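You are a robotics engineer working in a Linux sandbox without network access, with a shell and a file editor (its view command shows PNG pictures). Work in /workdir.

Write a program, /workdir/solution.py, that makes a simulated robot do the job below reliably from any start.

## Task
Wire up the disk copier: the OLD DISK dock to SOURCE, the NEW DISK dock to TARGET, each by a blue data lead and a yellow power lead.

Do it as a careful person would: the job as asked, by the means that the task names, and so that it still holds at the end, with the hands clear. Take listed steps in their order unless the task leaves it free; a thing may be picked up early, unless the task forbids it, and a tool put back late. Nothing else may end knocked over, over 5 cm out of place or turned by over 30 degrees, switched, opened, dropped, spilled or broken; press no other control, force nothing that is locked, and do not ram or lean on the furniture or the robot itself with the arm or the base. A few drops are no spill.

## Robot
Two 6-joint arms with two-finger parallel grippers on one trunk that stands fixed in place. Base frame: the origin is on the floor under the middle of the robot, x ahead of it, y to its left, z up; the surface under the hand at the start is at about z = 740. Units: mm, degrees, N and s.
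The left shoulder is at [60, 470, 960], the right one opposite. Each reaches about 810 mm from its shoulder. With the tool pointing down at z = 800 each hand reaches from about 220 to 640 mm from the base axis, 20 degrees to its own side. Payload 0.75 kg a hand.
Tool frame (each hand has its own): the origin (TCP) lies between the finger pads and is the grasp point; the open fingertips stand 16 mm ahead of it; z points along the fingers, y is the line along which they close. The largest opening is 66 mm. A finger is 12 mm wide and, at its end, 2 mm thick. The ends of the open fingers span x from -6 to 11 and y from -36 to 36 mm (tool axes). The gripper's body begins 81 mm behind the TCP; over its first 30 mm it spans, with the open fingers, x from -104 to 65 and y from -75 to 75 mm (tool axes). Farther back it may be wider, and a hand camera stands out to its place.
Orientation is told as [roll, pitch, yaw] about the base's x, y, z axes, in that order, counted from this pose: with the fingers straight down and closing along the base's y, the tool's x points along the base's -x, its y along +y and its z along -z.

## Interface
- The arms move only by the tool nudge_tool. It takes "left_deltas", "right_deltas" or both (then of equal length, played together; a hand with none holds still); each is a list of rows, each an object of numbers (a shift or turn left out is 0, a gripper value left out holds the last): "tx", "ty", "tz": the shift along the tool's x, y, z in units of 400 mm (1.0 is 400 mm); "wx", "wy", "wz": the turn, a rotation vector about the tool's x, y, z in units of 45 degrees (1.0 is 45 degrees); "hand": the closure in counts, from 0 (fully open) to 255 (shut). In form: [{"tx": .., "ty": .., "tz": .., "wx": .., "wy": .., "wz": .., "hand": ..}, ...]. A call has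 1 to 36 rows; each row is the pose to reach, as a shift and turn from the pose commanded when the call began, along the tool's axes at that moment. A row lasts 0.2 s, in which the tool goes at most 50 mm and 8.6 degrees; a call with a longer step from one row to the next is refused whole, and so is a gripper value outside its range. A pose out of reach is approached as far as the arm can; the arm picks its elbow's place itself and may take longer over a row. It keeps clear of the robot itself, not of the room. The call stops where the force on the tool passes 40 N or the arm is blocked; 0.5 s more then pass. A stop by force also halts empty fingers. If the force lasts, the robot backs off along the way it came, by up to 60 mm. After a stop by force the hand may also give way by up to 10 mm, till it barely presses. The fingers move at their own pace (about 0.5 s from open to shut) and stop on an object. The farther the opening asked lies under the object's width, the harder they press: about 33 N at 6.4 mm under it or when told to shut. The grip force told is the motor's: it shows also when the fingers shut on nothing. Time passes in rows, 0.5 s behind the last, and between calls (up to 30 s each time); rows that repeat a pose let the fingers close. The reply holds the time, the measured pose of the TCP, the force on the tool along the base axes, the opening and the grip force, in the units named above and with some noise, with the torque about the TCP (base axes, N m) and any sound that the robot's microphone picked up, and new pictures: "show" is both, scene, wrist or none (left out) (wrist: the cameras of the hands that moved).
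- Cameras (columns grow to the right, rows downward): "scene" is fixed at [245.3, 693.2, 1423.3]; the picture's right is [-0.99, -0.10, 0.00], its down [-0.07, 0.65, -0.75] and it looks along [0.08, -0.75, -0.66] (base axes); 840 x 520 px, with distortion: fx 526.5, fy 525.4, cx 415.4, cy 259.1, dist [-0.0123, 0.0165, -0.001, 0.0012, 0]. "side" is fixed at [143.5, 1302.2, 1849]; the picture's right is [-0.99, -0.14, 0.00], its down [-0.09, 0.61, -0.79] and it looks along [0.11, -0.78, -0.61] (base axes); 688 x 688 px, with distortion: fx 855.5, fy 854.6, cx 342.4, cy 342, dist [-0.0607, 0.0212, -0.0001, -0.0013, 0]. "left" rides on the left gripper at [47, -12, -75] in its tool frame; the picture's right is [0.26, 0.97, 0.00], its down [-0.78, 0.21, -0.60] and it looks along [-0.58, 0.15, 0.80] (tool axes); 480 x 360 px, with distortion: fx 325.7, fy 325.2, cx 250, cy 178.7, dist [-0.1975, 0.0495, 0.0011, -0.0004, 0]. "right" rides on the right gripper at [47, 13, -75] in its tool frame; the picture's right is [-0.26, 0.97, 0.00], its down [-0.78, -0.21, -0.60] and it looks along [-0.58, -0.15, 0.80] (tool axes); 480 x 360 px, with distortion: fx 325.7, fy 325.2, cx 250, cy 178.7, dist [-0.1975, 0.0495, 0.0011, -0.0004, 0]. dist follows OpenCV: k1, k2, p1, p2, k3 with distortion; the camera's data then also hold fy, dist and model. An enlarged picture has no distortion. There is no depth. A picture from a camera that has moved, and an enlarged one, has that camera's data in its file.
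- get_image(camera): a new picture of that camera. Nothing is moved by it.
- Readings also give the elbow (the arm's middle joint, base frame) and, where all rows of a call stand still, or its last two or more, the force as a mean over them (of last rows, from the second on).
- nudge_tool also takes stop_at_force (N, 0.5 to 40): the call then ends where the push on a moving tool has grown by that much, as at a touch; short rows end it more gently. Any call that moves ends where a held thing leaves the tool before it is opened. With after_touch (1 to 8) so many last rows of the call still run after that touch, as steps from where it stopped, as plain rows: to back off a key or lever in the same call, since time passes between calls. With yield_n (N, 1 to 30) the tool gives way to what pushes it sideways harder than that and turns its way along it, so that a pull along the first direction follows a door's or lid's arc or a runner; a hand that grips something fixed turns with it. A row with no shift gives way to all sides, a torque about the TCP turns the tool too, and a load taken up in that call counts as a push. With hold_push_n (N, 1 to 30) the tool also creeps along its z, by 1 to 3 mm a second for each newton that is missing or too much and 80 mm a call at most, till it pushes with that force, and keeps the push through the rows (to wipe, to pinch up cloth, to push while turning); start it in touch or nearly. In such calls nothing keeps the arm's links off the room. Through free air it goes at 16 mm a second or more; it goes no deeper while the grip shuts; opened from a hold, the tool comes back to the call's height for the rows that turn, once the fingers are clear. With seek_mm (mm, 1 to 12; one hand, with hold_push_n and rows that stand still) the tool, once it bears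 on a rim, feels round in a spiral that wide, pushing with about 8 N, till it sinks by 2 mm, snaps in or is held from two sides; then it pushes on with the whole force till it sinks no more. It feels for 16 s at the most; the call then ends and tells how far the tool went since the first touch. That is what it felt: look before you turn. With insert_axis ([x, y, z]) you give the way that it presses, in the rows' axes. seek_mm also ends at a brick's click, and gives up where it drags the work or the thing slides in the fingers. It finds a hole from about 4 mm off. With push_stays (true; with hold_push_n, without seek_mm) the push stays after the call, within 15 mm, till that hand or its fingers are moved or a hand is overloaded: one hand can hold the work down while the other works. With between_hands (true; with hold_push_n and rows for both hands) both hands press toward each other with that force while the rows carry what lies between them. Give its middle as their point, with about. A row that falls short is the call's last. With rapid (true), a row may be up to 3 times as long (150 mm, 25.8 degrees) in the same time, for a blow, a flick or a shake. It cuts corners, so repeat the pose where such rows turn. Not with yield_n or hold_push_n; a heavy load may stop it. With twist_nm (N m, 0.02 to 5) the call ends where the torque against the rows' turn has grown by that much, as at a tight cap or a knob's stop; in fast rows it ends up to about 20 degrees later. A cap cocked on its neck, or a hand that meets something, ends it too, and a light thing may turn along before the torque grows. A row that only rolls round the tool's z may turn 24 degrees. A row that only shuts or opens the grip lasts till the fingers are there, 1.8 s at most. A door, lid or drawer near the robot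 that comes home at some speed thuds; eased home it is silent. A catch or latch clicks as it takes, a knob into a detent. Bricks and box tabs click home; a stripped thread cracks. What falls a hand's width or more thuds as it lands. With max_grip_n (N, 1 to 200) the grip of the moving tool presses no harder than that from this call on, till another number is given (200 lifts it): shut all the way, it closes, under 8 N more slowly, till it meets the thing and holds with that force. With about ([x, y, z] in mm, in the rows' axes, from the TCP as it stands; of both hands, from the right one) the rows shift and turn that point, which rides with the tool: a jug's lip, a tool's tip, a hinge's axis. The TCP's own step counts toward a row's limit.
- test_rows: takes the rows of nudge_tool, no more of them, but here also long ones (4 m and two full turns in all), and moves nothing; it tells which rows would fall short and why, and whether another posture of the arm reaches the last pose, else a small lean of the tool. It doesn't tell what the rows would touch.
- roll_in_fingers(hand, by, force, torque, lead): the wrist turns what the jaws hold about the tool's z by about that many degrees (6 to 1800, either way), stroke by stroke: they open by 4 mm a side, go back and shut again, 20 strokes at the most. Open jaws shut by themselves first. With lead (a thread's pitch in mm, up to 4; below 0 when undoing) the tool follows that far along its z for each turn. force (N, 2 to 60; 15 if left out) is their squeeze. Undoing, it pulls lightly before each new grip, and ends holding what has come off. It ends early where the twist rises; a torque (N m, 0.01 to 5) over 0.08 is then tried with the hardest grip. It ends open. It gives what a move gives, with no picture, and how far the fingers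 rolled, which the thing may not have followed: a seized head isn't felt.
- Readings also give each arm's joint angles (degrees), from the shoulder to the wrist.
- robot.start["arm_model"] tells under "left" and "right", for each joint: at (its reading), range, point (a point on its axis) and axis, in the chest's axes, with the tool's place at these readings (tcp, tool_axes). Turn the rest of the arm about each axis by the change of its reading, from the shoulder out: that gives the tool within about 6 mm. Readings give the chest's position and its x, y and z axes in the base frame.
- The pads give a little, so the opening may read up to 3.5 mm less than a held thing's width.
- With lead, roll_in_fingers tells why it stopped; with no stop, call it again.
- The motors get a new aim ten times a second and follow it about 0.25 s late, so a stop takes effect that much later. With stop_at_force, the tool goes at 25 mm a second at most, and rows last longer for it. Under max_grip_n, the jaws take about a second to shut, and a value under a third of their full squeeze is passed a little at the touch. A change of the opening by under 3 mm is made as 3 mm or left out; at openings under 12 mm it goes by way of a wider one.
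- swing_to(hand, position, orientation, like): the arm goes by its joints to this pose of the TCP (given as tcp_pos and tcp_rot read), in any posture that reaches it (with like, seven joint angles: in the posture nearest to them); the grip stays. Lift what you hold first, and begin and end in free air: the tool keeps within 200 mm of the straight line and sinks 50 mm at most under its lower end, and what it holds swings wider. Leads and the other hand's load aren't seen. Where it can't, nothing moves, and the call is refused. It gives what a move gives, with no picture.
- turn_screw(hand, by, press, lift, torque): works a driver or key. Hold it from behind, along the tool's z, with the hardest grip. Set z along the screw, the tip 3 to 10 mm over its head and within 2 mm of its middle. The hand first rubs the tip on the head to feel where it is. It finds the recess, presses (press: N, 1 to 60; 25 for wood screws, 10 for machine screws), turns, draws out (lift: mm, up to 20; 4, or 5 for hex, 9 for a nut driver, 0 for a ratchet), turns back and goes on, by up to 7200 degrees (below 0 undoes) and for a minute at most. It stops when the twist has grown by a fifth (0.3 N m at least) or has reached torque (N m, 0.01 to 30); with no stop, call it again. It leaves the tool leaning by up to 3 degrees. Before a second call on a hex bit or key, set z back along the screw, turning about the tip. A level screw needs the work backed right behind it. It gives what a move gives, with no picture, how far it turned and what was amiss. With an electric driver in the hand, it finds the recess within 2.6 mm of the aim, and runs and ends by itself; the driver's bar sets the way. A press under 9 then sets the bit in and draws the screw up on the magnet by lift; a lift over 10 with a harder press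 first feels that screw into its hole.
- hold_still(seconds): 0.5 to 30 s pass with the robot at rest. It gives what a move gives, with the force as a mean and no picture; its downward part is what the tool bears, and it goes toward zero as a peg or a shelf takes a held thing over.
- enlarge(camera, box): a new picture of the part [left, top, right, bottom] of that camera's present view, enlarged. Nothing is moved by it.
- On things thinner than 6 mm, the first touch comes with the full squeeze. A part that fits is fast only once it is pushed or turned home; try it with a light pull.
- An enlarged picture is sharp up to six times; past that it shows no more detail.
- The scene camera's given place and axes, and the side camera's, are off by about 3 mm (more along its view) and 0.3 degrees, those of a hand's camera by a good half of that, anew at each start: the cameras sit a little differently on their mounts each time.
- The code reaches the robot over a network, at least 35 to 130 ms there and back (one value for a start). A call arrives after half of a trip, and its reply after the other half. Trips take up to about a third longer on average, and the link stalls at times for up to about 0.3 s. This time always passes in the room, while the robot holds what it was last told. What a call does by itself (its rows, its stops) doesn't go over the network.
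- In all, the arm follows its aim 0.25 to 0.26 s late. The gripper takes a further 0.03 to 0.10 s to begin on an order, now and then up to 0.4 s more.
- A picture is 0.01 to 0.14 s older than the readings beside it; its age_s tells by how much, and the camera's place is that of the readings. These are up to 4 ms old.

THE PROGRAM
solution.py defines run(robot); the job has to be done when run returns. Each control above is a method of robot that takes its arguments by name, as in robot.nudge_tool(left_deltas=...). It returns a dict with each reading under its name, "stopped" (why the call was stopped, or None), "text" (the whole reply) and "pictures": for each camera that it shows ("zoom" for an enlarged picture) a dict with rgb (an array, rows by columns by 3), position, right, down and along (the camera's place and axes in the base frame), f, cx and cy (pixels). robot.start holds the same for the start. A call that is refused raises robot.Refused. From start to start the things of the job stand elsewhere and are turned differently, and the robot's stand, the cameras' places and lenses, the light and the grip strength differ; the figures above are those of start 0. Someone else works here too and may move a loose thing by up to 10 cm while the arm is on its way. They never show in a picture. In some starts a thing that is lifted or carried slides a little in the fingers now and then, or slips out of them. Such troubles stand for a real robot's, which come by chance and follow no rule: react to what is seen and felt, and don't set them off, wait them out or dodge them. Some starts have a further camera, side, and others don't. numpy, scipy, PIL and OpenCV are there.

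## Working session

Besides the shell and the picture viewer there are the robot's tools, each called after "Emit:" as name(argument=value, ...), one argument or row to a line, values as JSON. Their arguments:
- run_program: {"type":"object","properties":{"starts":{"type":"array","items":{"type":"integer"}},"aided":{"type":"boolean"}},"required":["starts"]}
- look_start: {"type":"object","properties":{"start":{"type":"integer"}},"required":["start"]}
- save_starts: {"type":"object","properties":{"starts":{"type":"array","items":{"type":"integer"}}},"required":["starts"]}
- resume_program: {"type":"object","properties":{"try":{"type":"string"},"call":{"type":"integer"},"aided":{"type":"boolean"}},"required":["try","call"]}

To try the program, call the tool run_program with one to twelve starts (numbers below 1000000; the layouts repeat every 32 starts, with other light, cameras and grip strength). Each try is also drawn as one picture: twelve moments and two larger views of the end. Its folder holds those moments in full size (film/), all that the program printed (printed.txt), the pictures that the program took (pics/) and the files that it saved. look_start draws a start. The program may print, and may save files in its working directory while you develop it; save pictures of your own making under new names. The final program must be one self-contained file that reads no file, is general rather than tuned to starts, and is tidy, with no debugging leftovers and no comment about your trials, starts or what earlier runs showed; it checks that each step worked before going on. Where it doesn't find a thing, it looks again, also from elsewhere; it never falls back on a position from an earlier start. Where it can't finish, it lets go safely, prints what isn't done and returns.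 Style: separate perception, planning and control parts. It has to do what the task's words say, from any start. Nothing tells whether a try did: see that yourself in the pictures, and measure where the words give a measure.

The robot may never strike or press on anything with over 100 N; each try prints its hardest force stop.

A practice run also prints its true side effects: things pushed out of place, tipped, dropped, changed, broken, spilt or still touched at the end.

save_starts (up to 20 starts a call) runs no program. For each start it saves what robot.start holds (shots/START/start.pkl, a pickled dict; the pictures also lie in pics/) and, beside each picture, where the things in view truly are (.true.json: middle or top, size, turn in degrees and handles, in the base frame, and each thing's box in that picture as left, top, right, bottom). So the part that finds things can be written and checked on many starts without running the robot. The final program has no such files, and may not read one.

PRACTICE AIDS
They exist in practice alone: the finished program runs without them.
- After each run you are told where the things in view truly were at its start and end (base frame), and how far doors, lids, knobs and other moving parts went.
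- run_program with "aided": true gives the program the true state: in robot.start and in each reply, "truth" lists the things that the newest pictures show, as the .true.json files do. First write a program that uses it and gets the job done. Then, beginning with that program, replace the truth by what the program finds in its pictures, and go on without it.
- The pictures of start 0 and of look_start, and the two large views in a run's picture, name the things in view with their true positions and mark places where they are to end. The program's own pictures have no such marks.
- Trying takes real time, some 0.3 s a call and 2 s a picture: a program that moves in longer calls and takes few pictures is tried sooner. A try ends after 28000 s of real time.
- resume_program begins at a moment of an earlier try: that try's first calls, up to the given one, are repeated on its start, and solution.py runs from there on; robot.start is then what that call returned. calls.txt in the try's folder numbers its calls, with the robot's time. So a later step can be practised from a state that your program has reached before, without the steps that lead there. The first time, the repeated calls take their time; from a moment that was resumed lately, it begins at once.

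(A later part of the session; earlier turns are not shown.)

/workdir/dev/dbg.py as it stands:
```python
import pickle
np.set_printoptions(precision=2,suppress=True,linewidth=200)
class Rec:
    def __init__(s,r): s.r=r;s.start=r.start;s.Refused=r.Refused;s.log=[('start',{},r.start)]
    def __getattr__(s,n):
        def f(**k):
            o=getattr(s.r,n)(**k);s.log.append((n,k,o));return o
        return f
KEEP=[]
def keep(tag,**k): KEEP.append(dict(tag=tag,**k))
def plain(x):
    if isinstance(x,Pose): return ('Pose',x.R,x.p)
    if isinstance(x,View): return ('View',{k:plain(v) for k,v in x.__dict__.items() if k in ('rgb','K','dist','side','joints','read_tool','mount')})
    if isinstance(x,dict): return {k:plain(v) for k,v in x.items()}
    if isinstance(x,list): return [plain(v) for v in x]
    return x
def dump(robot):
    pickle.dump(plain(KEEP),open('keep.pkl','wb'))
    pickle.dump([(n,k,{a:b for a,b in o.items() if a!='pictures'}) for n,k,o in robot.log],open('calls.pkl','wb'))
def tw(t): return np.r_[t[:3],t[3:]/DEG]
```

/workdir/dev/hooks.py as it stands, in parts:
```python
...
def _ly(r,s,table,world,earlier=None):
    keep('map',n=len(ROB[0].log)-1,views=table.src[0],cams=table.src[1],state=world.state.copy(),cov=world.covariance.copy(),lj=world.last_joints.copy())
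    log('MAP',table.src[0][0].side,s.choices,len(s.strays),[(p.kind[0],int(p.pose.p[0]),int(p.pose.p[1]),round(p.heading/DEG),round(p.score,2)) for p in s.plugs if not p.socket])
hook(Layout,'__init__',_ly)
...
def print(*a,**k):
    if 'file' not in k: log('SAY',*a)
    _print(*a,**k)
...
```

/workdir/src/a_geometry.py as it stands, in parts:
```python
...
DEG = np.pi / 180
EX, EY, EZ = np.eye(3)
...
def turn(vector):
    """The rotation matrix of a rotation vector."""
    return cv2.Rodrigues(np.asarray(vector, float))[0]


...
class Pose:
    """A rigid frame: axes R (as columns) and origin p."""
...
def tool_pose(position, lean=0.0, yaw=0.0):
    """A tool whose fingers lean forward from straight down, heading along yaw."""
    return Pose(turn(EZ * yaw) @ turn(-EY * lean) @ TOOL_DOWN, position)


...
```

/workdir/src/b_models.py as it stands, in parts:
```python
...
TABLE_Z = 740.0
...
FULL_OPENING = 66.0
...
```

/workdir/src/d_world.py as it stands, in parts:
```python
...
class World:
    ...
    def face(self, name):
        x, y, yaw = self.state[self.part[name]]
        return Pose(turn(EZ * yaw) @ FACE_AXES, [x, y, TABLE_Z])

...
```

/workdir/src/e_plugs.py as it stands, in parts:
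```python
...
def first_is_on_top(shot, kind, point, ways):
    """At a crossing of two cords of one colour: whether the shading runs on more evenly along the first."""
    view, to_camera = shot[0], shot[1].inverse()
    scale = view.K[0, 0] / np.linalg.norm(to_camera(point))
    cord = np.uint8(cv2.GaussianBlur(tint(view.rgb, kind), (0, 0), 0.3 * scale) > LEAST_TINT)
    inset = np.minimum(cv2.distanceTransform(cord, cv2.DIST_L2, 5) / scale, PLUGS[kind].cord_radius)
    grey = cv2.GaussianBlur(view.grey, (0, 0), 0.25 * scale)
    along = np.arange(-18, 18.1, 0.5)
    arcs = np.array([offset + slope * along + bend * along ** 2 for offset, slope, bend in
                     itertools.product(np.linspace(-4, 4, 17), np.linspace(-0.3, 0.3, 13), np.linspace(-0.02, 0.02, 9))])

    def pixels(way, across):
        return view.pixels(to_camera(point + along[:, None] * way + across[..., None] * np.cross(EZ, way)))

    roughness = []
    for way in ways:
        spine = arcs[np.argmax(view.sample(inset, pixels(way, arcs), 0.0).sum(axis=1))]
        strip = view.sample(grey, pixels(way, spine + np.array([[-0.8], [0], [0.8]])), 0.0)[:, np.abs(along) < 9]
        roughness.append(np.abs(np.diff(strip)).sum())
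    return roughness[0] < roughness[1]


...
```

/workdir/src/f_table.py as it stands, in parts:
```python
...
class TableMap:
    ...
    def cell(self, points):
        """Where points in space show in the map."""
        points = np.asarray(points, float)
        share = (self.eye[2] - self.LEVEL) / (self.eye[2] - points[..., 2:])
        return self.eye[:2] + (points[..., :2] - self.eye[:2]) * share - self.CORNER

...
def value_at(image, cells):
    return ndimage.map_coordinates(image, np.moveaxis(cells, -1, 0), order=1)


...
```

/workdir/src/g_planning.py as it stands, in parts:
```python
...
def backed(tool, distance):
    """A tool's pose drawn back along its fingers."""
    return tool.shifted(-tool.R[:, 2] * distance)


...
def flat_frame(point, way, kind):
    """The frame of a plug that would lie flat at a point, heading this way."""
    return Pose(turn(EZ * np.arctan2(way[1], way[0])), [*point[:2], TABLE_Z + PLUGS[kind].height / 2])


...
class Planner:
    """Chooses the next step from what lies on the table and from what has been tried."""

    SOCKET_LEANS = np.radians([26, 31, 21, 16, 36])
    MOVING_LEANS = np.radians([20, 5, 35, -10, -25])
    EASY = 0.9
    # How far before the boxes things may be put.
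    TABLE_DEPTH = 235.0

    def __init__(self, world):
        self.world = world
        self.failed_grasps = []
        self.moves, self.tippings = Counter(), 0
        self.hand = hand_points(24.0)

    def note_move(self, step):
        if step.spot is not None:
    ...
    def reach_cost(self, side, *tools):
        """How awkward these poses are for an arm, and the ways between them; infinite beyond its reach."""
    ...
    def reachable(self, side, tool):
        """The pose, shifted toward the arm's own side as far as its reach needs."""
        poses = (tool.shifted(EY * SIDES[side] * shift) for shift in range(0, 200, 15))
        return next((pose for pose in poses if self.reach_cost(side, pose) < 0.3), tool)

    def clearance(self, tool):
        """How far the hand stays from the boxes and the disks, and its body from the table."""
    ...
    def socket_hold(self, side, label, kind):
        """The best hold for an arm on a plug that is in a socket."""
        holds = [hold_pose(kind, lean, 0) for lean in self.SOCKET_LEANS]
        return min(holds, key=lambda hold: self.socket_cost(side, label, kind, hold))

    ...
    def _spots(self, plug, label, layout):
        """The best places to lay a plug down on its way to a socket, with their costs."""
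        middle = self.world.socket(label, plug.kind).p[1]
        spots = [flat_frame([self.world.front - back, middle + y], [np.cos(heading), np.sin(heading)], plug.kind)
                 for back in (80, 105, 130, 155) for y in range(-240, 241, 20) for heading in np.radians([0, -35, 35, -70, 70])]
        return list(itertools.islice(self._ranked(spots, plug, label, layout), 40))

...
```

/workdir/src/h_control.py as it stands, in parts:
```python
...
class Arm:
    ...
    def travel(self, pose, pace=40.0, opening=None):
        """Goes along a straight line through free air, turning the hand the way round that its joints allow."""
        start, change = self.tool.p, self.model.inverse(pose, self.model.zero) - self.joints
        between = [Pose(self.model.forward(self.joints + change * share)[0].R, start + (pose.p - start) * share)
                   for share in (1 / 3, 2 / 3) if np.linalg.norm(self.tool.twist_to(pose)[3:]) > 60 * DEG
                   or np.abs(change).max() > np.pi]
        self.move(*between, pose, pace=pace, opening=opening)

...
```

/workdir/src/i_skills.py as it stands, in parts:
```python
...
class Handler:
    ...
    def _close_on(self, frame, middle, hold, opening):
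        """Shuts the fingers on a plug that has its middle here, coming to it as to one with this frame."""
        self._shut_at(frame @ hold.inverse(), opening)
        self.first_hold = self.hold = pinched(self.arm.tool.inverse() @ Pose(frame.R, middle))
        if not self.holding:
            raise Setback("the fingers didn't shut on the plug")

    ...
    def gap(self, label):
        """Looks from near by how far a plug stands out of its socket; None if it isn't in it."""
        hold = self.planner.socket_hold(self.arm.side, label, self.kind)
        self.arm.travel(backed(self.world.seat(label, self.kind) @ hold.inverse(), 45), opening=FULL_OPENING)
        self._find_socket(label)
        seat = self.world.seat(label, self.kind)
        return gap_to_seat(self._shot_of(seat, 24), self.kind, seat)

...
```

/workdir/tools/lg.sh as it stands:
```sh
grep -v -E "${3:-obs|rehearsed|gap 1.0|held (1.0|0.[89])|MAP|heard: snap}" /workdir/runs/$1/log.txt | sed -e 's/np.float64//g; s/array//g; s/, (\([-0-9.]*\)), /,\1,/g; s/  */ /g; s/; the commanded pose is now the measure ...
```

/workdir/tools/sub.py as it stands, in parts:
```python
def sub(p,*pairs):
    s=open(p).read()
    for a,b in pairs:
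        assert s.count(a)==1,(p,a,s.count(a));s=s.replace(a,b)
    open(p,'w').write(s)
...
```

```bash
cd /workdir && sed -i '/self.choices = getattr/d' src/f_table.py && sed -i 's/s\.choices/s.doubt/; ' dev/hooks.py && grep -n "choices" tools/*.py dev/hooks.py dev/dbg.py | cut -c1-160; awk 'length>120{print FILENAME":"FNR": "length": "$0}' src/*.py; cat src/*.py > /tmp/all.py; python3 - <<'E'
import ast,re
s=open('/tmp/all.py').read();t=ast.parse(s)
names=set()
for n in ast.walk(t):
    if isinstance(n,(ast.FunctionDef,ast.ClassDef)): names.add(n.name)
    elif isinstance(n,ast.Name) and isinstance(n.ctx,ast.Store): names.add(n.id)
    elif isinstance(n,ast.Attribute) and isinstance(n.ctx,ast.Store): names.add(n.attr)
    elif isinstance(n,ast.alias): names.add(n.asname or n.name)
    elif isinstance(n,ast.arg): names.add(n.arg)
loads=set()
for n in ast.walk(t):
    if isinstance(n,ast.Name) and isinstance(n.ctx,ast.Load): loads.add(n.id)
    elif isinstance(n,ast.Attribute) and isinstance(n.ctx,ast.Load): loads.add(n.attr)
print(sorted(names-loads))
# unused args/locals per function
for f in ast.walk(t):
    if isinstance(f,ast.FunctionDef):
        st={n.id for n in ast.walk(f) if isinstance(n,ast.Name) and isinstance(n.ctx,ast.Store)}|{a.arg for a in f.args.args}
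        ld={n.id for n in ast.walk(f) if isinstance(n,ast.Name) and isinstance(n.ctx,ast.Load)}
        u=st-ld-{'_','self'}
        if u: print(f.name,u)
E
```

```text
tools/allmaps.py:7:        f=lambda k:'%s/%d'%('+'.join(str(c) for c,_ in L.choices[k][1]),(L.choices[k][0]+[999])[1]-L.choices[k][0][0])
tools/maps.py:8:    print(i,m['n'],L.choices);ims.append(drawlay(L))
src/e_plugs.py:175: 121:                      itertools.product(np.linspace(-4, 4, 17), np.linspace(-0.3, 0.3, 13), np.linspace(-0.02, 0.02, 9))])
src/f_table.py:241: 122:         pairs = [sorted((plug, plug.partner), key=lambda end: -end.pose.p[1]) for plug in self.cords if plug.kind == kind]
src/f_table.py:267: 125:             least.append(value_at(self.tints[plug.kind], self.table.cell(crossing.point + along + across)).max(axis=1).min())
src/f_table.py:294: 121:                 parts += [(plug.pose(body), 5.5, firmness), (plug.pose(np.outer([-22, -17, 17, 21], EX)), 4.0, firmness)]
src/g_planning.py:53: 122:     """How badly the fingers would meet other things on their way in and as they shut: 0 if clear, 3 if they catch one."""
src/g_planning.py:93: 122:     """A way to take a plug, by its body or by its cord: the tool's pose, the plug's pose in its axes, and the opening."""
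src/g_planning.py:103: 125:     """A plug, the socket it is meant for, the hand and grasp for it, and maybe a spot on the table that it goes to first."""
src/g_planning.py:179: 126:         poses = [backed(tool, distance) @ Pose(turn(EZ * roll * DEG)) for distance in (25, 60) for roll in (85, -85, 50, -50)]
src/g_planning.py:180: 121:         return next((pose for pose in poses if self.clearance(pose) > 15 and self.reach_cost(side, tool, pose) < np.inf),
src/g_planning.py:195: 127:         """Grasps for those candidates (a cost, a tool's pose and a hold) that keep off the boxes, the least hindered first."""
src/g_planning.py:280: 134:             if abs(spot.p[1] - self.world.face("copier").p[1]) < 330 and spot.p[0] > self.world.front - self.TABLE_DEPTH and not taut:
src/g_planning.py:290: 128:                  for back in (80, 105, 130, 155) for y in range(-240, 241, 20) for heading in np.radians([0, -35, 35, -70, 70])]
src/g_planning.py:398: 121:         """How much harder a lead's other end will be to take once this one has gone to its socket and swung it round."""
src/i_skills.py:10: 121:     AIMS = [(0, 0), (0, 0), (0, 1.1), (0, -1.1), (1.1, 0), (-1.1, 0), (1.3, 1.6), (-1.3, 1.6), (1.3, -1.6), (-1.3, -1.6)]
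src/i_skills.py:236: 122:             self._close_on(pose, pose.p, self.planner.socket_hold(self.arm.side, label, self.kind), self.shape.width + 14)
src/j_job.py:54: 129:                 arm.travel(self.planner.reachable(side, tool_pose([x, sign * y, TABLE_Z + 150], 20 * DEG)), opening=FULL_OPENING)
['_', '__call__', '__init__', '__matmul__']
```

```bash
cd /workdir && sed -i 's/L\.choices/L.doubt/' tools/maps.py && python3 - <<'E'
import sys;sys.path[:0]=['tools']
from sub import sub
sub('src/e_plugs.py',
('''    arcs = np.array([offset + slope * along + bend * along ** 2 for offset, slope, bend in
                     itertools.product(np.linspace(-4, 4, 17), np.linspace(-0.3, 0.3, 13), np.linspace(-0.02, 0.02, 9))])
''','''    shapes = itertools.product(np.linspace(-4, 4, 17), np.linspace(-0.3, 0.3, 13), np.linspace(-0.02, 0.02, 9))
    arcs = np.array([offset + slope * along + bend * along ** 2 for offset, slope, bend in shapes])
'''))
sub('src/f_table.py',
('''        pairs = [sorted((plug, plug.partner), key=lambda end: -end.pose.p[1]) for plug in self.cords if plug.kind == kind]
''','''        pairs = [sorted((plug, plug.partner), key=lambda end: -end.pose.p[1])
                 for plug in self.cords if plug.kind == kind]
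'''),
('''            least.append(value_at(self.tints[plug.kind], self.table.cell(crossing.point + along + across)).max(axis=1).min())
''','''            tints = value_at(self.tints[plug.kind], self.table.cell(crossing.point + along + across))
            least.append(tints.max(axis=1).min())
'''),
('''                parts += [(plug.pose(body), 5.5, firmness), (plug.pose(np.outer([-22, -17, 17, 21], EX)), 4.0, firmness)]
''','''                ends = np.outer([-22, -17, 17, 21], EX)
                parts += [(plug.pose(body), 5.5, firmness), (plug.pose(ends), 4.0, firmness)]
'''))
sub('src/g_planning.py',
('"""How badly the fingers would meet other things on their way in and as they shut: 0 if clear, 3 if they catch one."""','"""How badly the fingers would meet other things as they come and shut: 0 if clear, 3 if they catch one."""'),
('''"""A way to take a plug, by its body or by its cord: the tool's pose, the plug's pose in its axes, and the opening."""''','''"""A way to take a plug, by its body or its cord: the tool's pose, the plug's pose in its axes, the opening."""'''),
('"""A plug, the socket it is meant for, the hand and grasp for it, and maybe a spot on the table that it goes to first."""','"""A plug, the socket it is meant for, a hand and a grasp, and maybe a spot on the table to go to first."""'),
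('''        poses = [backed(tool, distance) @ Pose(turn(EZ * roll * DEG)) for distance in (25, 60) for roll in (85, -85, 50, -50)]
        return next((pose for pose in poses if self.clearance(pose) > 15 and self.reach_cost(side, tool, pose) < np.inf),
                    backed(tool, 60))
''','''        poses = [backed(tool, distance) @ Pose(turn(EZ * roll * DEG))
                 for distance in (25, 60) for roll in (85, -85, 50, -50)]
        free = (pose for pose in poses if self.clearance(pose) > 15 and self.reach_cost(side, tool, pose) < np.inf)
        return next(free, backed(tool, 60))
'''),
('"""Grasps for those candidates (a cost, a tool\'s pose and a hold) that keep off the boxes, the least hindered first."""','"""Grasps for those candidates (a cost, a tool\'s pose and a hold) that keep off the boxes, best first."""'),
('''            if abs(spot.p[1] - self.world.face("copier").p[1]) < 330 and spot.p[0] > self.world.front - self.TABLE_DEPTH and not taut:
                rated.append((cost, spot))
''','''            aside, back = abs(spot.p[1] - self.world.face("copier").p[1]), self.world.front - spot.p[0]
            if aside < self.TABLE_HALF_WIDTH and back < self.TABLE_DEPTH and not taut:
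                rated.append((cost, spot))
'''),
('''    # How far before the boxes things may be put.
    TABLE_DEPTH = 235.0
''','''    # How far before the boxes, and to either side of the copier, things may be put.
    TABLE_DEPTH, TABLE_HALF_WIDTH = 235.0, 330.0
'''),
('''        spots = [flat_frame([self.world.front - back, middle + y], [np.cos(heading), np.sin(heading)], plug.kind)
                 for back in (80, 105, 130, 155) for y in range(-240, 241, 20) for heading in np.radians([0, -35, 35, -70, 70])]
''','''        places = itertools.product((80, 105, 130, 155), range(-240, 241, 20), np.radians([0, -35, 35, -70, 70]))
        spots = [flat_frame([self.world.front - back, middle + y], [np.cos(heading), np.sin(heading)], plug.kind)
                 for back, y, heading in places]
'''),
('"""How much harder a lead\'s other end will be to take once this one has gone to its socket and swung it round."""','"""How much harder a lead\'s other end is to take once this one has gone to its socket and swung it round."""'))
sub('src/i_skills.py',
('''    AIMS = [(0, 0), (0, 0), (0, 1.1), (0, -1.1), (1.1, 0), (-1.1, 0), (1.3, 1.6), (-1.3, 1.6), (1.3, -1.6), (-1.3, -1.6)]
''','''    AIMS = [(0, 0), (0, 0), (0, 1.1), (0, -1.1), (1.1, 0), (-1.1, 0),
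            (1.3, 1.6), (-1.3, 1.6), (1.3, -1.6), (-1.3, -1.6)]
'''),
('''            self._close_on(pose, pose.p, self.planner.socket_hold(self.arm.side, label, self.kind), self.shape.width + 14)
''','''            hold = self.planner.socket_hold(self.arm.side, label, self.kind)
            self._close_on(pose, pose.p, hold, self.shape.width + 14)
'''))
sub('src/j_job.py',
('''                arm.travel(self.planner.reachable(side, tool_pose([x, sign * y, TABLE_Z + 150], 20 * DEG)), opening=FULL_OPENING)
''','''                pose = tool_pose([x, sign * y, TABLE_Z + 150], 20 * DEG)
                arm.travel(self.planner.reachable(side, pose), opening=FULL_OPENING)
'''))
E
awk 'length>120{print FILENAME":"FNR": "length}' src/*.py; sh build.sh; cp -r src bak/src027; python3 tools/replan2.py 026_start68:0,6 026_start58:5
```

```text
start68 0 old 3.36 d 380 -17 S  | new 2.3 d[421, 37]>T @[377, -56] g0.0 2s
start68 6 old 2.57 p 377 -97 T  | new 1.5 p[377, -97]>T @[377, -68] HIGH g0.8 0s
start58 5 old 2.29 d 426 -33 T  | new 2.3 p[464, -257]>T g0.0 0s
```

Emit:
run_program(
  starts=[100,76,79,90,92,93,45,57,71,64],
)

```text
start 100: the program ran to its end; ended at 811 s after 591 calls; force stops 0; side effects: none; picture: runs/027_start100/film.png
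truly, at the start (base frame, mm): blue data lead middle [342.0, -59.0, 743.0]; blue data plug middle [421.0, 34.0, 745.0], turned -70.0 degrees; blue data plug middle [461.0, -79.0, 745.0], turned -70.0 degrees; blue data lead middle [317.0, 91.0, 745.0]; blue data plug middle [432.0, 90.0, 745.0], turned -124.0 degrees; blue data plug middle [379.0, -18.0, 745.0], turned -120.0 degrees; yellow power lead middle [336.0, 160.0, 743.0]; yellow power plug middle [399.0, 263.0, 745.0], turned -61.0 degrees; yellow power plug middle [458.0, 158.0, 745.0], turned -61.0 degrees; yellow power lead middle [283.0, -175.0, 743.0]; yellow power plug middle [375.0, -96.0, 746.0], turned -79.0 degrees; yellow power plug middle [397.0, -214.0, 745.0], turned -79.0 degrees; cover screw middle [370.0, 515.0, 752.0], turned -90.0 degrees
truly, at the end (base frame, mm): blue data lead middle [420.0, -145.0, 779.0]; blue data plug middle [494.0, -38.0, 791.0], turned -90.0 degrees; blue data plug middle [494.0, -280.0, 792.0], turned -91.0 degrees; blue data lead middle [434.0, 106.0, 783.0]; blue data plug middle [494.0, 260.0, 792.0], turned -88.0 degrees; blue data plug middle [494.0, 17.0, 793.0], turned -89.0 degrees; yellow power lead middle [395.0, 135.0, 772.0]; yellow power plug middle [494.0, 210.0, 792.0], turned -90.0 degrees; yellow power plug middle [495.0, 70.0, 793.0], turned -90.0 degrees; yellow power lead middle [427.0, -104.0, 785.0]; yellow power plug middle [494.0, -89.0, 792.0], turned -93.0 degrees; yellow power plug middle [494.0, -229.0, 792.0], turned -93.0 degrees; vented base cover middle [210.0, 525.0, 747.0], turned -90.0 degrees; blue screw stand middle [370.0, 560.0, 745.0], turned -90.0 degrees; electric cross screwdriver middle [429.0, 750.0, 899.0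], turned -90.0 degrees; tool block middle [430.0, 750.0, 775.0], turned -90.0 degrees
Trying again: held like this, the plug can't go in
All four leads are plugged in.
dm pT pN dT x dN dm dS dS dO pO pdrag pS real 1417 s

start 76: the program ran to its end; ended at 604 s after 439 calls; force stops 0; side effects: none; picture: runs/027_start76/film.png
truly, at the start (base frame, mm): blue data lead middle [346.0, 63.0, 743.0]; blue data plug middle [434.0, 147.0, 745.0], turned -76.0 degrees; blue data plug middle [463.0, 30.0, 745.0], turned -76.0 degrees; blue data lead middle [322.0, -127.0, 743.0]; blue data plug middle [388.0, -26.0, 745.0], turned -63.0 degrees; blue data plug middle [443.0, -133.0, 745.0], turned -63.0 degrees; yellow power lead middle [321.0, 151.0, 744.0]; yellow power plug middle [418.0, 223.0, 745.0], turned -83.0 degrees; yellow power plug middle [432.0, 104.0, 745.0], turned -83.0 degrees; yellow power lead middle [248.0, -175.0, 743.0]; yellow power plug middle [358.0, -123.0, 746.0], turned -95.0 degrees; yellow power plug middle [349.0, -243.0, 745.0], turned -94.0 degrees
truly, at the end (base frame, mm): blue data lead middle [408.0, 139.0, 776.0]; blue data plug middle [494.0, 260.0, 793.0], turned -90.0 degrees; blue data plug middle [494.0, 18.0, 792.0], turned -91.0 degrees; blue data lead middle [408.0, -159.0, 773.0]; blue data plug middle [494.0, -38.0, 792.0], turned -89.0 degrees; blue data plug middle [494.0, -280.0, 792.0], turned -90.0 degrees; yellow power lead middle [395.0, 140.0, 769.0]; yellow power plug middle [495.0, 210.0, 792.0], turned -90.0 degrees; yellow power plug middle [495.0, 70.0, 792.0], turned -90.0 degrees; yellow power lead middle [395.0, -161.0, 767.0]; yellow power plug middle [495.0,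 -90.0, 792.0], turned -90.0 degrees; yellow power plug middle [495.0, -230.0, 792.0], turned -90.0 degrees; cover screw middle [370.0, 515.0, 752.0], turned -90.0 degrees; vented base cover middle [210.0, 525.0, 747.0], turned -90.0 degrees; blue screw stand middle [370.0, 560.0, 745.0], turned -90.0 degrees; electric cross screwdriver middle [429.0, 750.0, 899.0], turned -90.0 degrees
All four leads are plugged in.
pO pS dS dO pT pN dT dN real 967 s

start 79: the program ran to its end; ended at 657 s after 475 calls; force stops 0; side effects: none; picture: runs/027_start79/film.png
truly, at the start (base frame, mm): blue data lead middle [357.0, 88.0, 743.0]; blue data plug middle [463.0, 146.0, 745.0], turned -91.0 degrees; blue data plug middle [461.0, 26.0, 745.0], turned -91.0 degrees; blue data lead middle [326.0, -143.0, 743.0]; blue data plug middle [405.0, -51.0, 745.0], turned -70.0 degrees; blue data plug middle [445.0, -164.0, 745.0], turned -70.0 degrees; yellow power lead middle [265.0, 193.0, 742.0]; yellow power plug middle [328.0, 296.0, 745.0], turned -61.0 degrees; yellow power plug middle [386.0, 191.0, 745.0], turned -61.0 degrees; yellow power lead middle [374.0, -348.0, 743.0]; yellow power plug middle [424.0, -238.0, 745.0], turned -54.0 degrees; yellow power plug middle [494.0, -336.0, 745.0], turned -54.0 degrees
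truly, at the end (base frame, mm): blue data lead middle [408.0, 139.0, 775.0]; blue data plug middle [494.0, 260.0, 793.0], turned -90.0 degrees; blue data plug middle [494.0, 18.0, 792.0], turned -91.0 degrees; blue data lead middle [408.0, -159.0, 774.0]; blue data plug middle [494.0, -39.0, 792.0], turned -89.0 degrees; blue data plug middle [494.0, -280.0, 793.0], turned -90.0 degrees; yellow power lead middle [395.0, 140.0, 768.0]; yellow power plug middle [495.0, 210.0, 792.0], turned -90.0 degrees; yellow power plug middle [495.0, 70.0, 792.0], turned -90.0 degrees; yellow power lead middle [395.0, -161.0, 767.0]; yellow power plug middle [495.0, -90.0, 792.0], turned -90.0 degrees; yellow power plug middle [494.0, -230.0, 793.0], turned -90.0 degrees; electric cross screwdriver middle [429.0, 750.0, 899.0], turned -90.0 degrees; way bar (green end pushed in: it drives in; red: o middle [424.0, 750.0, 848.0], slid to 5.0 (shut -5.0, open 5.0); tool block middle [430.0, 750.0, 775.0], turned -90.0 degrees
truly, parts that move: way bar (green end pushed in: it drives in; red: o slides from -5 (shut) to 5 (open) mm: 5 at the start, 5 to 5 on the way, 5 at the end
All four leads are plugged in.
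pS pO dS dO pT pm pN dT dN real 1056 s

start 90: the program ran to its end; ended at 598 s after 453 calls; force stops 0; side effects: none; picture: runs/027_start90/film.png
truly, at the start (base frame, mm): blue data lead middle [306.0, 56.0, 743.0]; blue data plug middle [405.0, 126.0, 745.0], turned -85.0 degrees; blue data plug middle [416.0, 6.0, 745.0], turned -85.0 degrees; blue data lead middle [327.0, -106.0, 743.0]; blue data plug middle [424.0, -35.0, 745.0], turned -84.0 degrees; blue data plug middle [437.0, -154.0, 745.0], turned -84.0 degrees; yellow power lead middle [305.0, 249.0, 743.0]; yellow power plug middle [422.0, 280.0, 745.0], turned -105.0 degrees; yellow power plug middle [392.0, 164.0, 745.0], turned -105.0 degrees; yellow power lead middle [354.0, -310.0, 743.0]; yellow power plug middle [463.0, -258.0, 745.0], turned -94.0 degrees; yellow power plug middle [454.0, -377.0, 745.0], turned -94.0 degrees
truly, at the end (base frame, mm): blue data lead middle [408.0, 139.0, 776.0]; blue data plug middle [494.0, 260.0, 793.0], turned -90.0 degrees; blue data plug middle [494.0, 18.0, 792.0], turned -91.0 degrees; blue data lead middle [408.0, -159.0, 773.0]; blue data plug middle [494.0, -38.0, 792.0], turned -89.0 degrees; blue data plug middle [494.0, -280.0, 792.0], turned -90.0 degrees; yellow power lead middle [395.0, 141.0, 769.0]; yellow power plug middle [495.0, 210.0, 792.0], turned -90.0 degrees; yellow power plug middle [495.0, 70.0, 792.0], turned -90.0 degrees; yellow power lead middle [395.0, -161.0, 767.0]; yellow power plug middle [495.0, -90.0, 792.0], turned -90.0 degrees; yellow power plug middle [495.0, -230.0, 792.0], turned -90.0 degrees; vented base cover middle [210.0, 525.0, 747.0], turned -90.0 degrees; blue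 screw stand middle [370.0, 560.0, 745.0], turned -90.0 degrees; electric cross screwdriver middle [429.0, 750.0, 899.0], turned -90.0 degrees; way bar (green end pushed in: it drives in; red: o middle [424.0, 750.0, 848.0], slid to 5.0 (shut -5.0, open 5.0)
truly, parts that move: way bar (green end pushed in: it drives in; red: o slides from -5 (shut) to 5 (open) mm: 5 at the start, 5 to 5 on the way, 5 at the end
All four leads are plugged in.
pS pO dS dO pT pN dT dN real 1018 s

start 92: the program ran to its end; ended at 779 s after 560 calls; force stops 0; side effects: none; picture: runs/027_start92/film.png
truly, at the start (base frame, mm): blue data lead middle [274.0, 14.0, 743.0]; blue data plug middle [382.0, 69.0, 745.0], turned -92.0 degrees; blue data plug middle [376.0, -51.0, 745.0], turned -92.0 degrees; blue data lead middle [353.0, -115.0, 746.0]; blue data plug middle [454.0, -45.0, 745.0], turned -87.0 degrees; blue data plug middle [459.0, -165.0, 745.0], turned -87.0 degrees; yellow power lead middle [297.0, 226.0, 743.0]; yellow power plug middle [392.0, 300.0, 745.0], turned -82.0 degrees; yellow power plug middle [409.0, 182.0, 745.0], turned -82.0 degrees; yellow power lead middle [298.0, -146.0, 743.0]; yellow power plug middle [417.0, -126.0, 745.0], turned -111.0 degrees; yellow power plug middle [375.0, -239.0, 745.0], turned -111.0 degrees
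truly, at the end (base frame, mm): blue data lead middle [408.0, 139.0, 777.0]; blue data plug middle [494.0, 260.0, 792.0], turned -90.0 degrees; blue data plug middle [494.0, 18.0, 792.0], turned -92.0 degrees; blue data lead middle [414.0, -149.0, 779.0]; blue data plug middle [494.0, -38.0, 792.0], turned -90.0 degrees; blue data plug middle [494.0, -279.0, 791.0], turned -94.0 degrees; yellow power lead middle [395.0, 140.0, 767.0]; yellow power plug middle [495.0, 210.0, 792.0], turned -90.0 degrees; yellow power plug middle [494.0, 70.0, 792.0], turned -90.0 degrees; yellow power lead middle [398.0, -175.0, 767.0]; yellow power plug middle [495.0, -90.0, 792.0], turned -90.0 degrees; yellow power plug middle [495.0, -230.0, 792.0], turned -90.0 degrees; vented base cover middle [210.0, 525.0, 747.0], turned -90.0 degrees; blue screw stand middle [370.0, 560.0, 745.0], turned -90.0 degrees; electric cross screwdriver middle [429.0, 750.0, 899.0], turned -90.0 degrees; way bar (green end pushed in: it drives in; red: o middle [424.0, 750.0, 848.0], slid to 5.0 (shut -5.0, open 5.0)
truly, parts that move: way bar (green end pushed in: it drives in; red: o slides from -5 (shut) to 5 (open) mm: 5 at the start, 5 to 5 on the way, 5 at the end
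Trying again: stopped in row 6 (right hand): the held thing left the tool; the commanded pose is now the measured one
All four leads are plugged in.
dT dN pm pN pdrag pT pS pO dS ddrag dO real 1293 s

start 93: the program ran to its end; ended at 749 s after 522 calls; force stops 0; side effects: none; picture: runs/027_start93/film.png
truly, at the start (base frame, mm): blue data lead middle [322.0, 15.0, 743.0]; blue data plug middle [405.0, 103.0, 745.0], turned -73.0 degrees; blue data plug middle [440.0, -11.0, 745.0], turned -73.0 degrees; blue data lead middle [292.0, 85.0, 744.0]; blue data plug middle [386.0, 162.0, 745.0], turned -80.0 degrees; blue data plug middle [406.0, 43.0, 745.0], turned -80.0 degrees; yellow power lead middle [330.0, 343.0, 743.0]; yellow power plug middle [447.0, 372.0, 745.0], turned -106.0 degrees; yellow power plug middle [414.0, 257.0, 745.0], turned -106.0 degrees; yellow power lead middle [324.0, -203.0, 743.0]; yellow power plug middle [428.0, -141.0, 745.0], turned -89.0 degrees; yellow power plug middle [431.0, -261.0, 745.0], turned -89.0 degrees
truly, at the end (base frame, mm): blue data lead middle [407.0, -61.0, 773.0]; blue data plug middle [494.0, 61.0, 792.0], turned -86.0 degrees; blue data plug middle [494.0, -180.0, 792.0], turned -92.0 degrees; blue data lead middle [409.0, 239.0, 774.0]; blue data plug middle [494.0, 360.0, 793.0], turned -90.0 degrees; blue data plug middle [494.0, 118.0, 792.0], turned -90.0 degrees; yellow power lead middle [395.0, 240.0, 766.0]; yellow power plug middle [495.0, 310.0, 792.0], turned -90.0 degrees; yellow power plug middle [495.0, 170.0, 792.0], turned -90.0 degrees; yellow power lead middle [396.0, -61.0, 767.0]; yellow power plug middle [495.0, 10.0, 792.0], turned -90.0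 degrees; yellow power plug middle [495.0, -130.0, 792.0], turned -90.0 degrees; vented base cover middle [210.0, 625.0, 747.0], turned -90.0 degrees
truly, parts that move: electric cross screwdriver shaft turns from 0 (shut) to 360 (open) degrees: 0 at the start, 0 to 0 on the way, 0 at the end
All four leads are plugged in.
dm pS pO dS dO pm dT x dN pT pN real 1199 s

start 45: the program ran to its end; ended at 951 s after 640 calls; force stops 0; side effects: none; picture: runs/027_start45/film.png
truly, at the start (base frame, mm): blue data lead middle [338.0, -53.0, 743.0]; blue data plug middle [425.0, 31.0, 745.0], turned -78.0 degrees; blue data plug middle [454.0, -86.0, 745.0], turned -76.0 degrees; blue data lead middle [290.0, -49.0, 744.0]; blue data plug middle [405.0, -13.0, 745.0], turned -100.0 degrees; blue data plug middle [380.0, -129.0, 745.0], turned -102.0 degrees; yellow power lead middle [292.0, 208.0, 743.0]; yellow power plug middle [353.0, 313.0, 745.0], turned -60.0 degrees; yellow power plug middle [413.0, 209.0, 745.0], turned -60.0 degrees; yellow power lead middle [261.0, -210.0, 742.0]; yellow power plug middle [379.0, -183.0, 745.0], turned -107.0 degrees; yellow power plug middle [344.0, -298.0, 745.0], turned -107.0 degrees
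truly, at the end (base frame, mm): blue data lead middle [407.0, 138.0, 776.0]; blue data plug middle [494.0, 260.0, 792.0], turned -89.0 degrees; blue data plug middle [494.0, 18.0, 792.0], turned -91.0 degrees; blue data lead middle [413.0, -151.0, 767.0]; blue data plug middle [494.0, -38.0, 792.0], turned -90.0 degrees; blue data plug middle [494.0, -280.0, 792.0], turned -91.0 degrees; yellow power lead middle [395.0, 141.0, 767.0]; yellow power plug middle [495.0, 210.0, 792.0], turned -90.0 degrees; yellow power plug middle [495.0, 70.0, 792.0], turned -90.0 degrees; yellow power lead middle [395.0, -160.0, 766.0]; yellow power plug middle [495.0, -90.0, 792.0], turned -90.0 degrees; yellow power plug middle [495.0, -230.0, 792.0], turned -90.0 degrees; cover screw middle [370.0, 515.0, 752.0], turned -90.0 degrees; cover screw middle [370.0, 545.0, 752.0], turned -90.0 degrees; vented base cover middle [210.0, 525.0, 747.0], turned -90.0 degrees; cover screw middle [370.0, 575.0, 752.0], turned -90.0 degrees
Trying again: the fingers didn't shut on the cord
All four leads are plugged in.
pS pO dm dS x dO dm pT pN dN dm dT x x x x real 1527 s

start 57: the program ran to its end; ended at 770 s after 525 calls; force stops 0; side effects: none; picture: runs/027_start57/film.png
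truly, at the start (base frame, mm): blue data lead middle [240.0, 26.0, 743.0]; blue data plug middle [360.0, 43.0, 745.0], turned -112.0 degrees; blue data plug middle [315.0, -69.0, 745.0], turned -112.0 degrees; blue data lead middle [302.0, -100.0, 743.0]; blue data plug middle [394.0, -41.0, 745.0], turned -78.0 degrees; blue data plug middle [418.0, -159.0, 745.0], turned -78.0 degrees; yellow power lead middle [304.0, 235.0, 743.0]; yellow power plug middle [371.0, 335.0, 745.0], turned -64.0 degrees; yellow power plug middle [424.0, 228.0, 745.0], turned -64.0 degrees; yellow power lead middle [255.0, -301.0, 743.0]; yellow power plug middle [347.0, -223.0, 745.0], turned -80.0 degrees; yellow power plug middle [369.0, -341.0, 745.0], turned -80.0 degrees
truly, at the end (base frame, mm): blue data lead middle [358.0, 139.0, 774.0]; blue data plug middle [444.0, 260.0, 792.0], turned -89.0 degrees; blue data plug middle [444.0, 18.0, 792.0], turned -91.0 degrees; blue data lead middle [359.0, -152.0, 777.0]; blue data plug middle [444.0, -38.0, 792.0], turned -89.0 degrees; blue data plug middle [444.0, -280.0, 793.0], turned -90.0 degrees; yellow power lead middle [345.0, 141.0, 768.0]; yellow power plug middle [445.0, 210.0, 792.0], turned -90.0 degrees; yellow power plug middle [445.0, 70.0, 792.0], turned -90.0 degrees; yellow power lead middle [345.0, -160.0, 769.0]; yellow power plug middle [445.0, -90.0, 792.0], turned -90.0 degrees; yellow power plug middle [445.0, -230.0, 792.0], turned -90.0 degrees; vented base cover middle [160.0, 525.0, 747.0], turned -90.0 degrees; electric cross screwdriver middle [379.0, 750.0, 899.0], turned -90.0 degrees; way bar (green end pushed in: it drives in; red: o middle [374.0, 750.0, 848.0], slid to 5.0 (shut -5.0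, open 5.0); electric cross screwdriver shaft middle [380.0, 750.0, 795.0], turned to 0.0 degrees (shut 0.0, open 360.0)
truly, parts that move: way bar (green end pushed in: it drives in; red: o slides from -5 (shut) to 5 (open) mm: 5 at the start, 5 to 5 on the way, 5 at the end; electric cross screwdriver shaft turns from 0 (shut) to 360 (open) degrees: 0 at the start, 0 to 0 on the way, 0 at the end
All four leads are plugged in.
pm dm dm dO dS pO pS pT pN dT dN real 1220 s

start 71: the program ran to its end; ended at 655 s after 487 calls; force stops 0; side effects: none; picture: runs/027_start71/film.png
truly, at the start (base frame, mm): blue data lead middle [335.0, 169.0, 743.0]; blue data plug middle [435.0, 218.0, 745.0], turned -89.0 degrees; blue data plug middle [437.0, 98.0, 745.0], turned -89.0 degrees; blue data lead middle [314.0, 5.0, 744.0]; blue data plug middle [426.0, 50.0, 745.0], turned -98.0 degrees; blue data plug middle [410.0, -69.0, 745.0], turned -97.0 degrees; yellow power lead middle [265.0, 294.0, 743.0]; yellow power plug middle [379.0, 332.0, 745.0], turned -102.0 degrees; yellow power plug middle [356.0, 214.0, 746.0], turned -102.0 degrees; yellow power lead middle [366.0, -91.0, 743.0]; yellow power plug middle [481.0, -52.0, 745.0], turned -101.0 degrees; yellow power plug middle [458.0, -169.0, 745.0], turned -101.0 degrees
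truly, at the end (base frame, mm): blue data lead middle [411.0, 246.0, 777.0]; blue data plug middle [494.0, 360.0, 793.0], turned -90.0 degrees; blue data plug middle [494.0, 118.0, 792.0], turned -91.0 degrees; blue data lead middle [408.0, -59.0, 772.0]; blue data plug middle [494.0, 61.0, 792.0], turned -88.0 degrees; blue data plug middle [494.0, -180.0, 792.0], turned -91.0 degrees; yellow power lead middle [395.0, 241.0, 768.0]; yellow power plug middle [495.0, 310.0, 792.0], turned -90.0 degrees; yellow power plug middle [495.0, 170.0, 792.0], turned -90.0 degrees; yellow power lead middle [396.0, -57.0, 766.0]; yellow power plug middle [495.0, 10.0, 792.0], turned -90.0 degrees; yellow power plug middle [495.0, -130.0, 792.0], turned -90.0 degrees; vented base cover middle [210.0, 625.0, 747.0], turned -90.0 degrees; blue screw stand middle [370.0, 660.0, 745.0], turned -90.0 degrees
truly, parts that move: electric cross screwdriver shaft turns from 0 (shut) to 360 (open) degrees: 0 at the start, 0 to 0 on the way, 0 at the end
All four leads are plugged in.
pS pO dS x dO pm dT dN pT pN real 1058 s

start 64: the program ran to its end; ended at 708 s after 501 calls; force stops 0; side effects: none; picture: runs/027_start64/film.png
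truly, at the start (base frame, mm): blue data lead middle [314.0, -1.0, 744.0]; blue data plug middle [433.0, 28.0, 745.0], turned -108.0 degrees; blue data plug middle [395.0, -88.0, 745.0], turned -103.0 degrees; blue data lead middle [310.0, -107.0, 743.0]; blue data plug middle [405.0, -36.0, 745.0], turned -92.0 degrees; blue data plug middle [422.0, -165.0, 745.0], turned -87.0 degrees; yellow power lead middle [345.0, 232.0, 743.0]; yellow power plug middle [414.0, 332.0, 745.0], turned -64.0 degrees; yellow power plug middle [466.0, 224.0, 745.0], turned -64.0 degrees; yellow power lead middle [248.0, -289.0, 742.0]; yellow power plug middle [331.0, -200.0, 745.0], turned -73.0 degrees; yellow power plug middle [366.0, -315.0, 745.0], turned -73.0 degrees
truly, at the end (base frame, mm): blue data lead middle [408.0, 139.0, 774.0]; blue data plug middle [494.0, 260.0, 792.0], turned -89.0 degrees; blue data plug middle [494.0, 18.0, 792.0], turned -91.0 degrees; blue data lead middle [408.0, -159.0, 774.0]; blue data plug middle [494.0, -39.0, 792.0], turned -89.0 degrees; blue data plug middle [494.0, -280.0, 792.0], turned -91.0 degrees; yellow power lead middle [395.0, 141.0, 768.0]; yellow power plug middle [495.0, 210.0, 792.0], turned -90.0 degrees; yellow power plug middle [495.0, 70.0, 792.0], turned -90.0 degrees; yellow power lead middle [394.0, -160.0, 771.0]; yellow power plug middle [495.0, -90.0, 792.0], turned -90.0 degrees; yellow power plug middle [495.0, -230.0, 793.0], turned -90.0 degrees; cover screw middle [370.0, 545.0, 752.0], turned -90.0 degrees; vented base cover middle [210.0, 525.0, 747.0], turned -90.0 degrees; cover screw middle [370.0, 575.0, 752.0], turned -90.0 degrees; blue screw stand middle [370.0, 560.0, 745.0], turned -90.0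 degrees
All four leads are plugged in.
pm dm dS x dO pO pS dT dN pT pN real 1111 s
```

```bash
cd /workdir; cat tools/ev.sh; for s in 100 92 45; do echo == $s; sh tools/ev.sh 027_start$s | cut -c1-210; done
```

```text
# events only
sh /workdir/tools/lg.sh $1 ${2:-0-9999} "obs|rehearsed|short|gap|held (1.0|0.[89])|MAP|heard: snap|PICKED|discover|grip (14.[6-9]|9.[7-9])|loose (1.0|0.9)|PUSH.*True|CROSS"
== 100
50 STEP (2.25, 'data', ([421., 37., 745.]), 0, 'left', 'TARGET', (([376., -56., 745.]), 0), '', ([ 0.5, 0. , 14.7]),20.0,34.0, 0.0)
61 STEP (0.8, 'data', ([463., -76., 745.]), 0, 'right', 'NEW DISK', (([ 426., -158., 745.]), 0), '', ([ 0.5, 0. , 14.7]),20.0,34.0, 0.0)
69 UP
85 STEP (1.5, 'power', ([376., -93., 746.]), 0, 'right', 'TARGET', None, '', ([ 2.7, 0. , 13.8]),26.0,29.0, 0.0)
135 STEP (0.0, 'power', ([ 402., -213., 746.]), 0, 'right', 'NEW DISK', None, '', ([ 2.7, 0. , 13.8]),26.0,29.0, 0.0)
181 STEP (4.0, 'data', ([422., 34., 745.]), 0, 'right', 'TARGET', None, '', ([ 2.9, 0. , 14.2]),26.0,34.0, 0.0)
188 grip 15.0 32.7 [-2.8 -4.1 1.9]
189 UP
205 PUSH right TARGET data False [[1.3, 2.1, -0.8], (4,1.4,7), (9,1.5,10)] end [ 1.51 2.57 -1.17] [-9.9 0.8 1.8]
235 STEP (0.0, 'data', ([ 431., -156., 745.]), 0, 'right', 'NEW DISK', None, '', ([ 2.9, 0. , 14.2]),26.0,34.0, 0.0)
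245 UP
280 STEP (1.32, 'data', ([432., 88., 745.]), 0, 'left', 'OLD DISK', (([401., 163., 745.]), 35), '', ([ 0.5, 0. , 14.7]),20.0,34.0, 0.0)
289 STEP (3.52, 'data', ([432., 88., 745.]), 0, 'left', 'OLD DISK', (([351., 143., 745.]), 35), '', ([ 0.5, 0. , 14.7]),20.0,34.0, 0.0)
297 UP
311 STEP (3.55, 'data', ([ 406., -125., 745.]), 0, 'right', 'SOURCE', None, '', ([ 3. , 0. , 14.5]),31.0,34.0, 1.21)
320 grip 15.0 33.4 [0.4 0.2 0.3]
321 UP
328 SAY Trying again: held like this, the plug can't go in
347 STEP (2.8, 'data', ([433., 18., 745.]), 0, 'left', 'SOURCE', None, '', ([ 2.9, 0. , 14.2]),26.0,23.0, 0.41)
351 loose 0.25 None None
355 SEARCH 0.82 [-1.09 -0.67 8.4 ] [-18.62 26.59 -3.68]
363 grip 15.2 33.0 [-1.8 2.8 1.7]
402 STEP (0.6, 'data', ([361., 132., 745.]), 0, 'left', 'OLD DISK', None, '', ([ 2.9, 0. , 14.2]),26.0,23.0, 0.6)
410 UP
447 STEP (2.41, 'power', ([398., 268., 746.]), 0, 'left', 'OLD DISK', None, '', ([ 2.7, 0. , 13.8]),26.0,29.0, 0.0)
459 held 0.78 [ 2.39 0.27 14.17] [ 0. 27.3 -0.2]
492 STEP (1.73, 'power', ([457., 164., 746.]), 0, 'left', 'SOURCE', (([374., 120., 746.]), 27), 'CORD', ([-91.9, 8.6, 9.2]),-0.0,24.0, 0.34)
498 grip 2.0 32.3 [-0.1 0.5 -0.6]
501 DRAGGED (1.73, 'power', ([457., 164., 746.]), 0, 'left', 'SOURCE', (([374., 120., 746.]), 27), 'CORD', ([-91.9, 8.6, 9.2]),-0.0,24.0, 0.34)
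510 STEP (0.03, 'power', ([348., 107., 746.]), 0, 'left', 'SOURCE', None, '', ([ 2.7, 0. , 13.8]),26.0,29.0, 0.0)
526 held 0.79 [ 3.67 0.21 13.32] [ 0. 27. 0.2]
591 SAY All four leads are plugged in.
== 92
50 STEP (2.88, 'data', ([454., -47., 745.]), 0, 'right', 'TARGET', None, '', ([ 2.9, 0. , 14.2]),26.0,34.0, 0.0)
61 STEP (2.39, 'data', ([455., -40., 745.]), 0, 'right', 'TARGET', None, '', ([ 2.9, 0. , 14.2]),26.0,34.0, 0.0)
69 UP
104 STEP (0.0, 'data', ([ 461., -161., 745.]), 0, 'right', 'NEW DISK', None, '', ([ 2.9, 0. , 14.2]),26.0,34.0, 0.0)
148 STEP (2.41, 'power', ([ 416., -126., 746.]), 0, 'right', 'TARGET', (([401., -9., 746.]), 0), '', ([ 0.7, 0. , 12.3]),5.0,29.0, 0.11)
156 UP
161 ! ['stopped in row 6 (right hand): the held thing left the tool']
161 SAY Trying again: stopped in row 6 (right hand): the held thing left the tool
174 STEP (1.5, 'power', ([ 375., -241., 746.]), 0, 'right', 'NEW DISK', None, '', ([ 2.7, 0. , 13.8]),26.0,29.0, 0.0)
219 STEP (2.26, 'power', ([434., -11., 746.]), 0, 'right', 'TARGET', (([ 425., -104., 746.]), 83), 'CORD', ([-125.6, -63.5, 44.8]),14.7,24.0, 0.75)
225 grip 2.3 33.3 [ 0.3 0.7 -0.4]
228 DRAGGED (2.26, 'power', ([434., -11., 746.]), 0, 'right', 'TARGET', (([ 425., -104., 746.]), 83), 'CORD', ([-125.6, -63.5, 44.8]),14.7,24.0, 0.75)
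237 STEP (1.06, 'power', ([ 421., -110., 746.]), 0, 'right', 'TARGET', None, '', ([ 2.7, 0. , 13.4]),21.0,29.0, 1.06)
246 UP
282 STEP (0.74, 'power', ([403., 186., 746.]), 0, 'left', 'SOURCE', (([426., 110., 746.]), 0), '', ([ 0.3, 0. , 14.2]),20.0,29.0, 0.0)
291 STEP (3.6, 'power', ([402., 181., 746.]), 0, 'left', 'SOURCE', None, '', ([ 2.7, 0. , 13.8]),26.0,29.0, 0.0)
336 STEP (0.0, 'power', ([393., 299., 746.]), 0, 'left', 'OLD DISK', None, '', ([ 2.7, 0. , 13.8]),26.0,29.0, 0.0)
380 STEP None
389 STEP (3.24, 'data', ([371., -48., 745.]), 0, 'left', 'SOURCE', None, '', ([ 2.9, 0. , 14.2]),26.0,34.0, 0.03)
398 STEP (2.51, 'data', ([373., -57., 745.]), 0, 'left', 'SOURCE', None, '', ([ 2.9, 0. , 14.2]),26.0,34.0, 0.0)
443 STEP (2.81, 'data', ([377., 68., 745.]), 0, 'left', 'OLD DISK', (([312., 96., 745.]), -21), 'CORD', ([-39.9, -3.3, 9.7]),-0.0,24.4, 0.19)
449 grip 2.1 33.1 [ 0.3 -0.5 -0.3]
452 DRAGGED (2.81, 'data', ([377., 68., 745.]), 0, 'left', 'OLD DISK', (([312., 96., 745.]), -21), 'CORD', ([-39.9, -3.3, 9.7]),-0.0,24.4, 0.19)
461 STEP (0.0, 'data', ([325., 102., 745.]), 0, 'left', 'OLD DISK', None, '', ([ 2.9, 0. , 14.2]),26.0,34.0, 0.0)
527 grip 15.0 33.3 [-2.8 -0.8 3.4]
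560 SAY All four leads are plugged in.
== 45
50 STEP (2.16, 'power', ([413., 211., 746.]), 0, 'left', 'SOURCE', None, '', ([ 2.7, 0. , 13.8]),26.0,29.0, 0.0)
98 STEP (0.0, 'power', ([359., 315., 746.]), 0, 'left', 'OLD DISK', None, '', ([ 2.7, 0. , 13.8]),26.0,29.0, 0.0)
143 STEP (4.9, 'data', ([430., 33., 745.]), 0, 'left', 'OLD DISK', (([431., 163., 745.]), 0), '', ([ 1.1, 0. , 16.2]),35.0,34.0, 0.12)
168 STEP (4.48, 'data', ([460., -76., 745.]), 0, 'left', 'SOURCE', None, '', ([ 3.2, 0. , 14.8]),36.0,34.0, 0.24)
194 PUSH left SOURCE data False [[1.0, -2.2, -0.7], (4,1.1,9)] end [ 1.09 -2.18 -0.64] [-9.1 3.7 2.6]
219 grip 15.1 33.1 [-4.3 4.8 2.1]
240 STEP (0.0, 'data', ([432., 163., 745.]), 0, 'left', 'OLD DISK', None, '', ([ 2.9, 0. , 14.2]),26.0,34.0, 0.0)
250 UP
286 STEP (0.81, 'data', ([ 387., -126., 745.]), 0, 'right', 'NEW DISK', (([ 432., -157., 745.]), 0), '', ([ 0.5, 0. , 14.7]),20.0,34.0, 0.0)
295 STEP (0.85, 'data', ([ 387., -122., 745.]), 0, 'right', 'NEW DISK', (([ 432., -157., 745.]), -35), '', ([ 0.5, 0. , 14.7]),20.0,34.0, 0.0)
318 STEP (1.96, 'power', ([ 385., -180., 746.]), 0, 'right', 'TARGET', None, '', ([ 2.7, 0. , 13.8]),26.0,29.0, 0.0)
365 STEP (0.0, 'power', ([ 357., -293., 746.]), 0, 'right', 'NEW DISK', None, '', ([ 2.7, 0. , 13.8]),26.0,29.0, 0.0)
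412 STEP (3.7, 'data', ([438., 65., 745.]), 0, 'right', 'TARGET', (([396., -16., 745.]), 62), 'CORD', ([-88.7, -62.8, 35.4]),14.5,24.4, 0.61)
417 grip 0.0 32.0 [-2.2 -4.6 0.9]
417 SAY Trying again: the fingers didn't shut on the cord
430 STEP (4.76, 'data', ([ 435., -151., 745.]), 0, 'right', 'NEW DISK', None, '', ([ 2.9, 0. , 14.2]),26.0,34.0, 0.76)
438 UP
475 STEP (4.46, 'data', ([409., 62., 745.]), 0, 'left', 'TARGET', (([406., -36., 745.]), 70), '', ([ 0.5, 0. , 14.7]),0.0,28.0, 3.48)
480 loose 0.22 None None
484 SEARCH 0.58 [-3.16 -2.43 16.51] [22.21 -8.04 19.63]
489 loose 0.48 None None
493 SEARCH 0.53 [ 0.4 -0.15 0.49] [10.14 -1.01 0.07]
516 STEP (0.36, 'data', ([383., -27., 745.]), 0, 'right', 'TARGET', None, '', ([ 0.5, 0. , 14.2]),16.0,34.0, 0.28)
523 grip 15.1 33.0 [-1.8 -2.5 1.6]
540 PUSH right TARGET data False [[0.8, 1.2, 1.2], (4,1.2,10)] end [1.2 1.63 0.88] [-9.6 -5.1 3.4]
548 PUSH right TARGET data False [[1.1, 1.2, 0.5], (4,1.3,12)] end [1.27 1.39 0.34] [-12.5 -8.9 3. ]
559 PUSH right TARGET data False [[0.6, -0.5, 0.3], (4,1.8,11), (9,2.7,11), (14,3.1,14), (18,3.2,18)] end [ 3.15 0.84 -0.53] [-18.3 2.1 2.3]
572 PUSH right TARGET data False [[0.9, 1.0, 0.1], (4,1.9,11), (9,2.9,10), (14,3.0,14), (18,3.1,17)] end [ 3.13 1.29 -0.72] [-17.4 2.8 4.4]
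640 SAY All four leads are plugged in.
```

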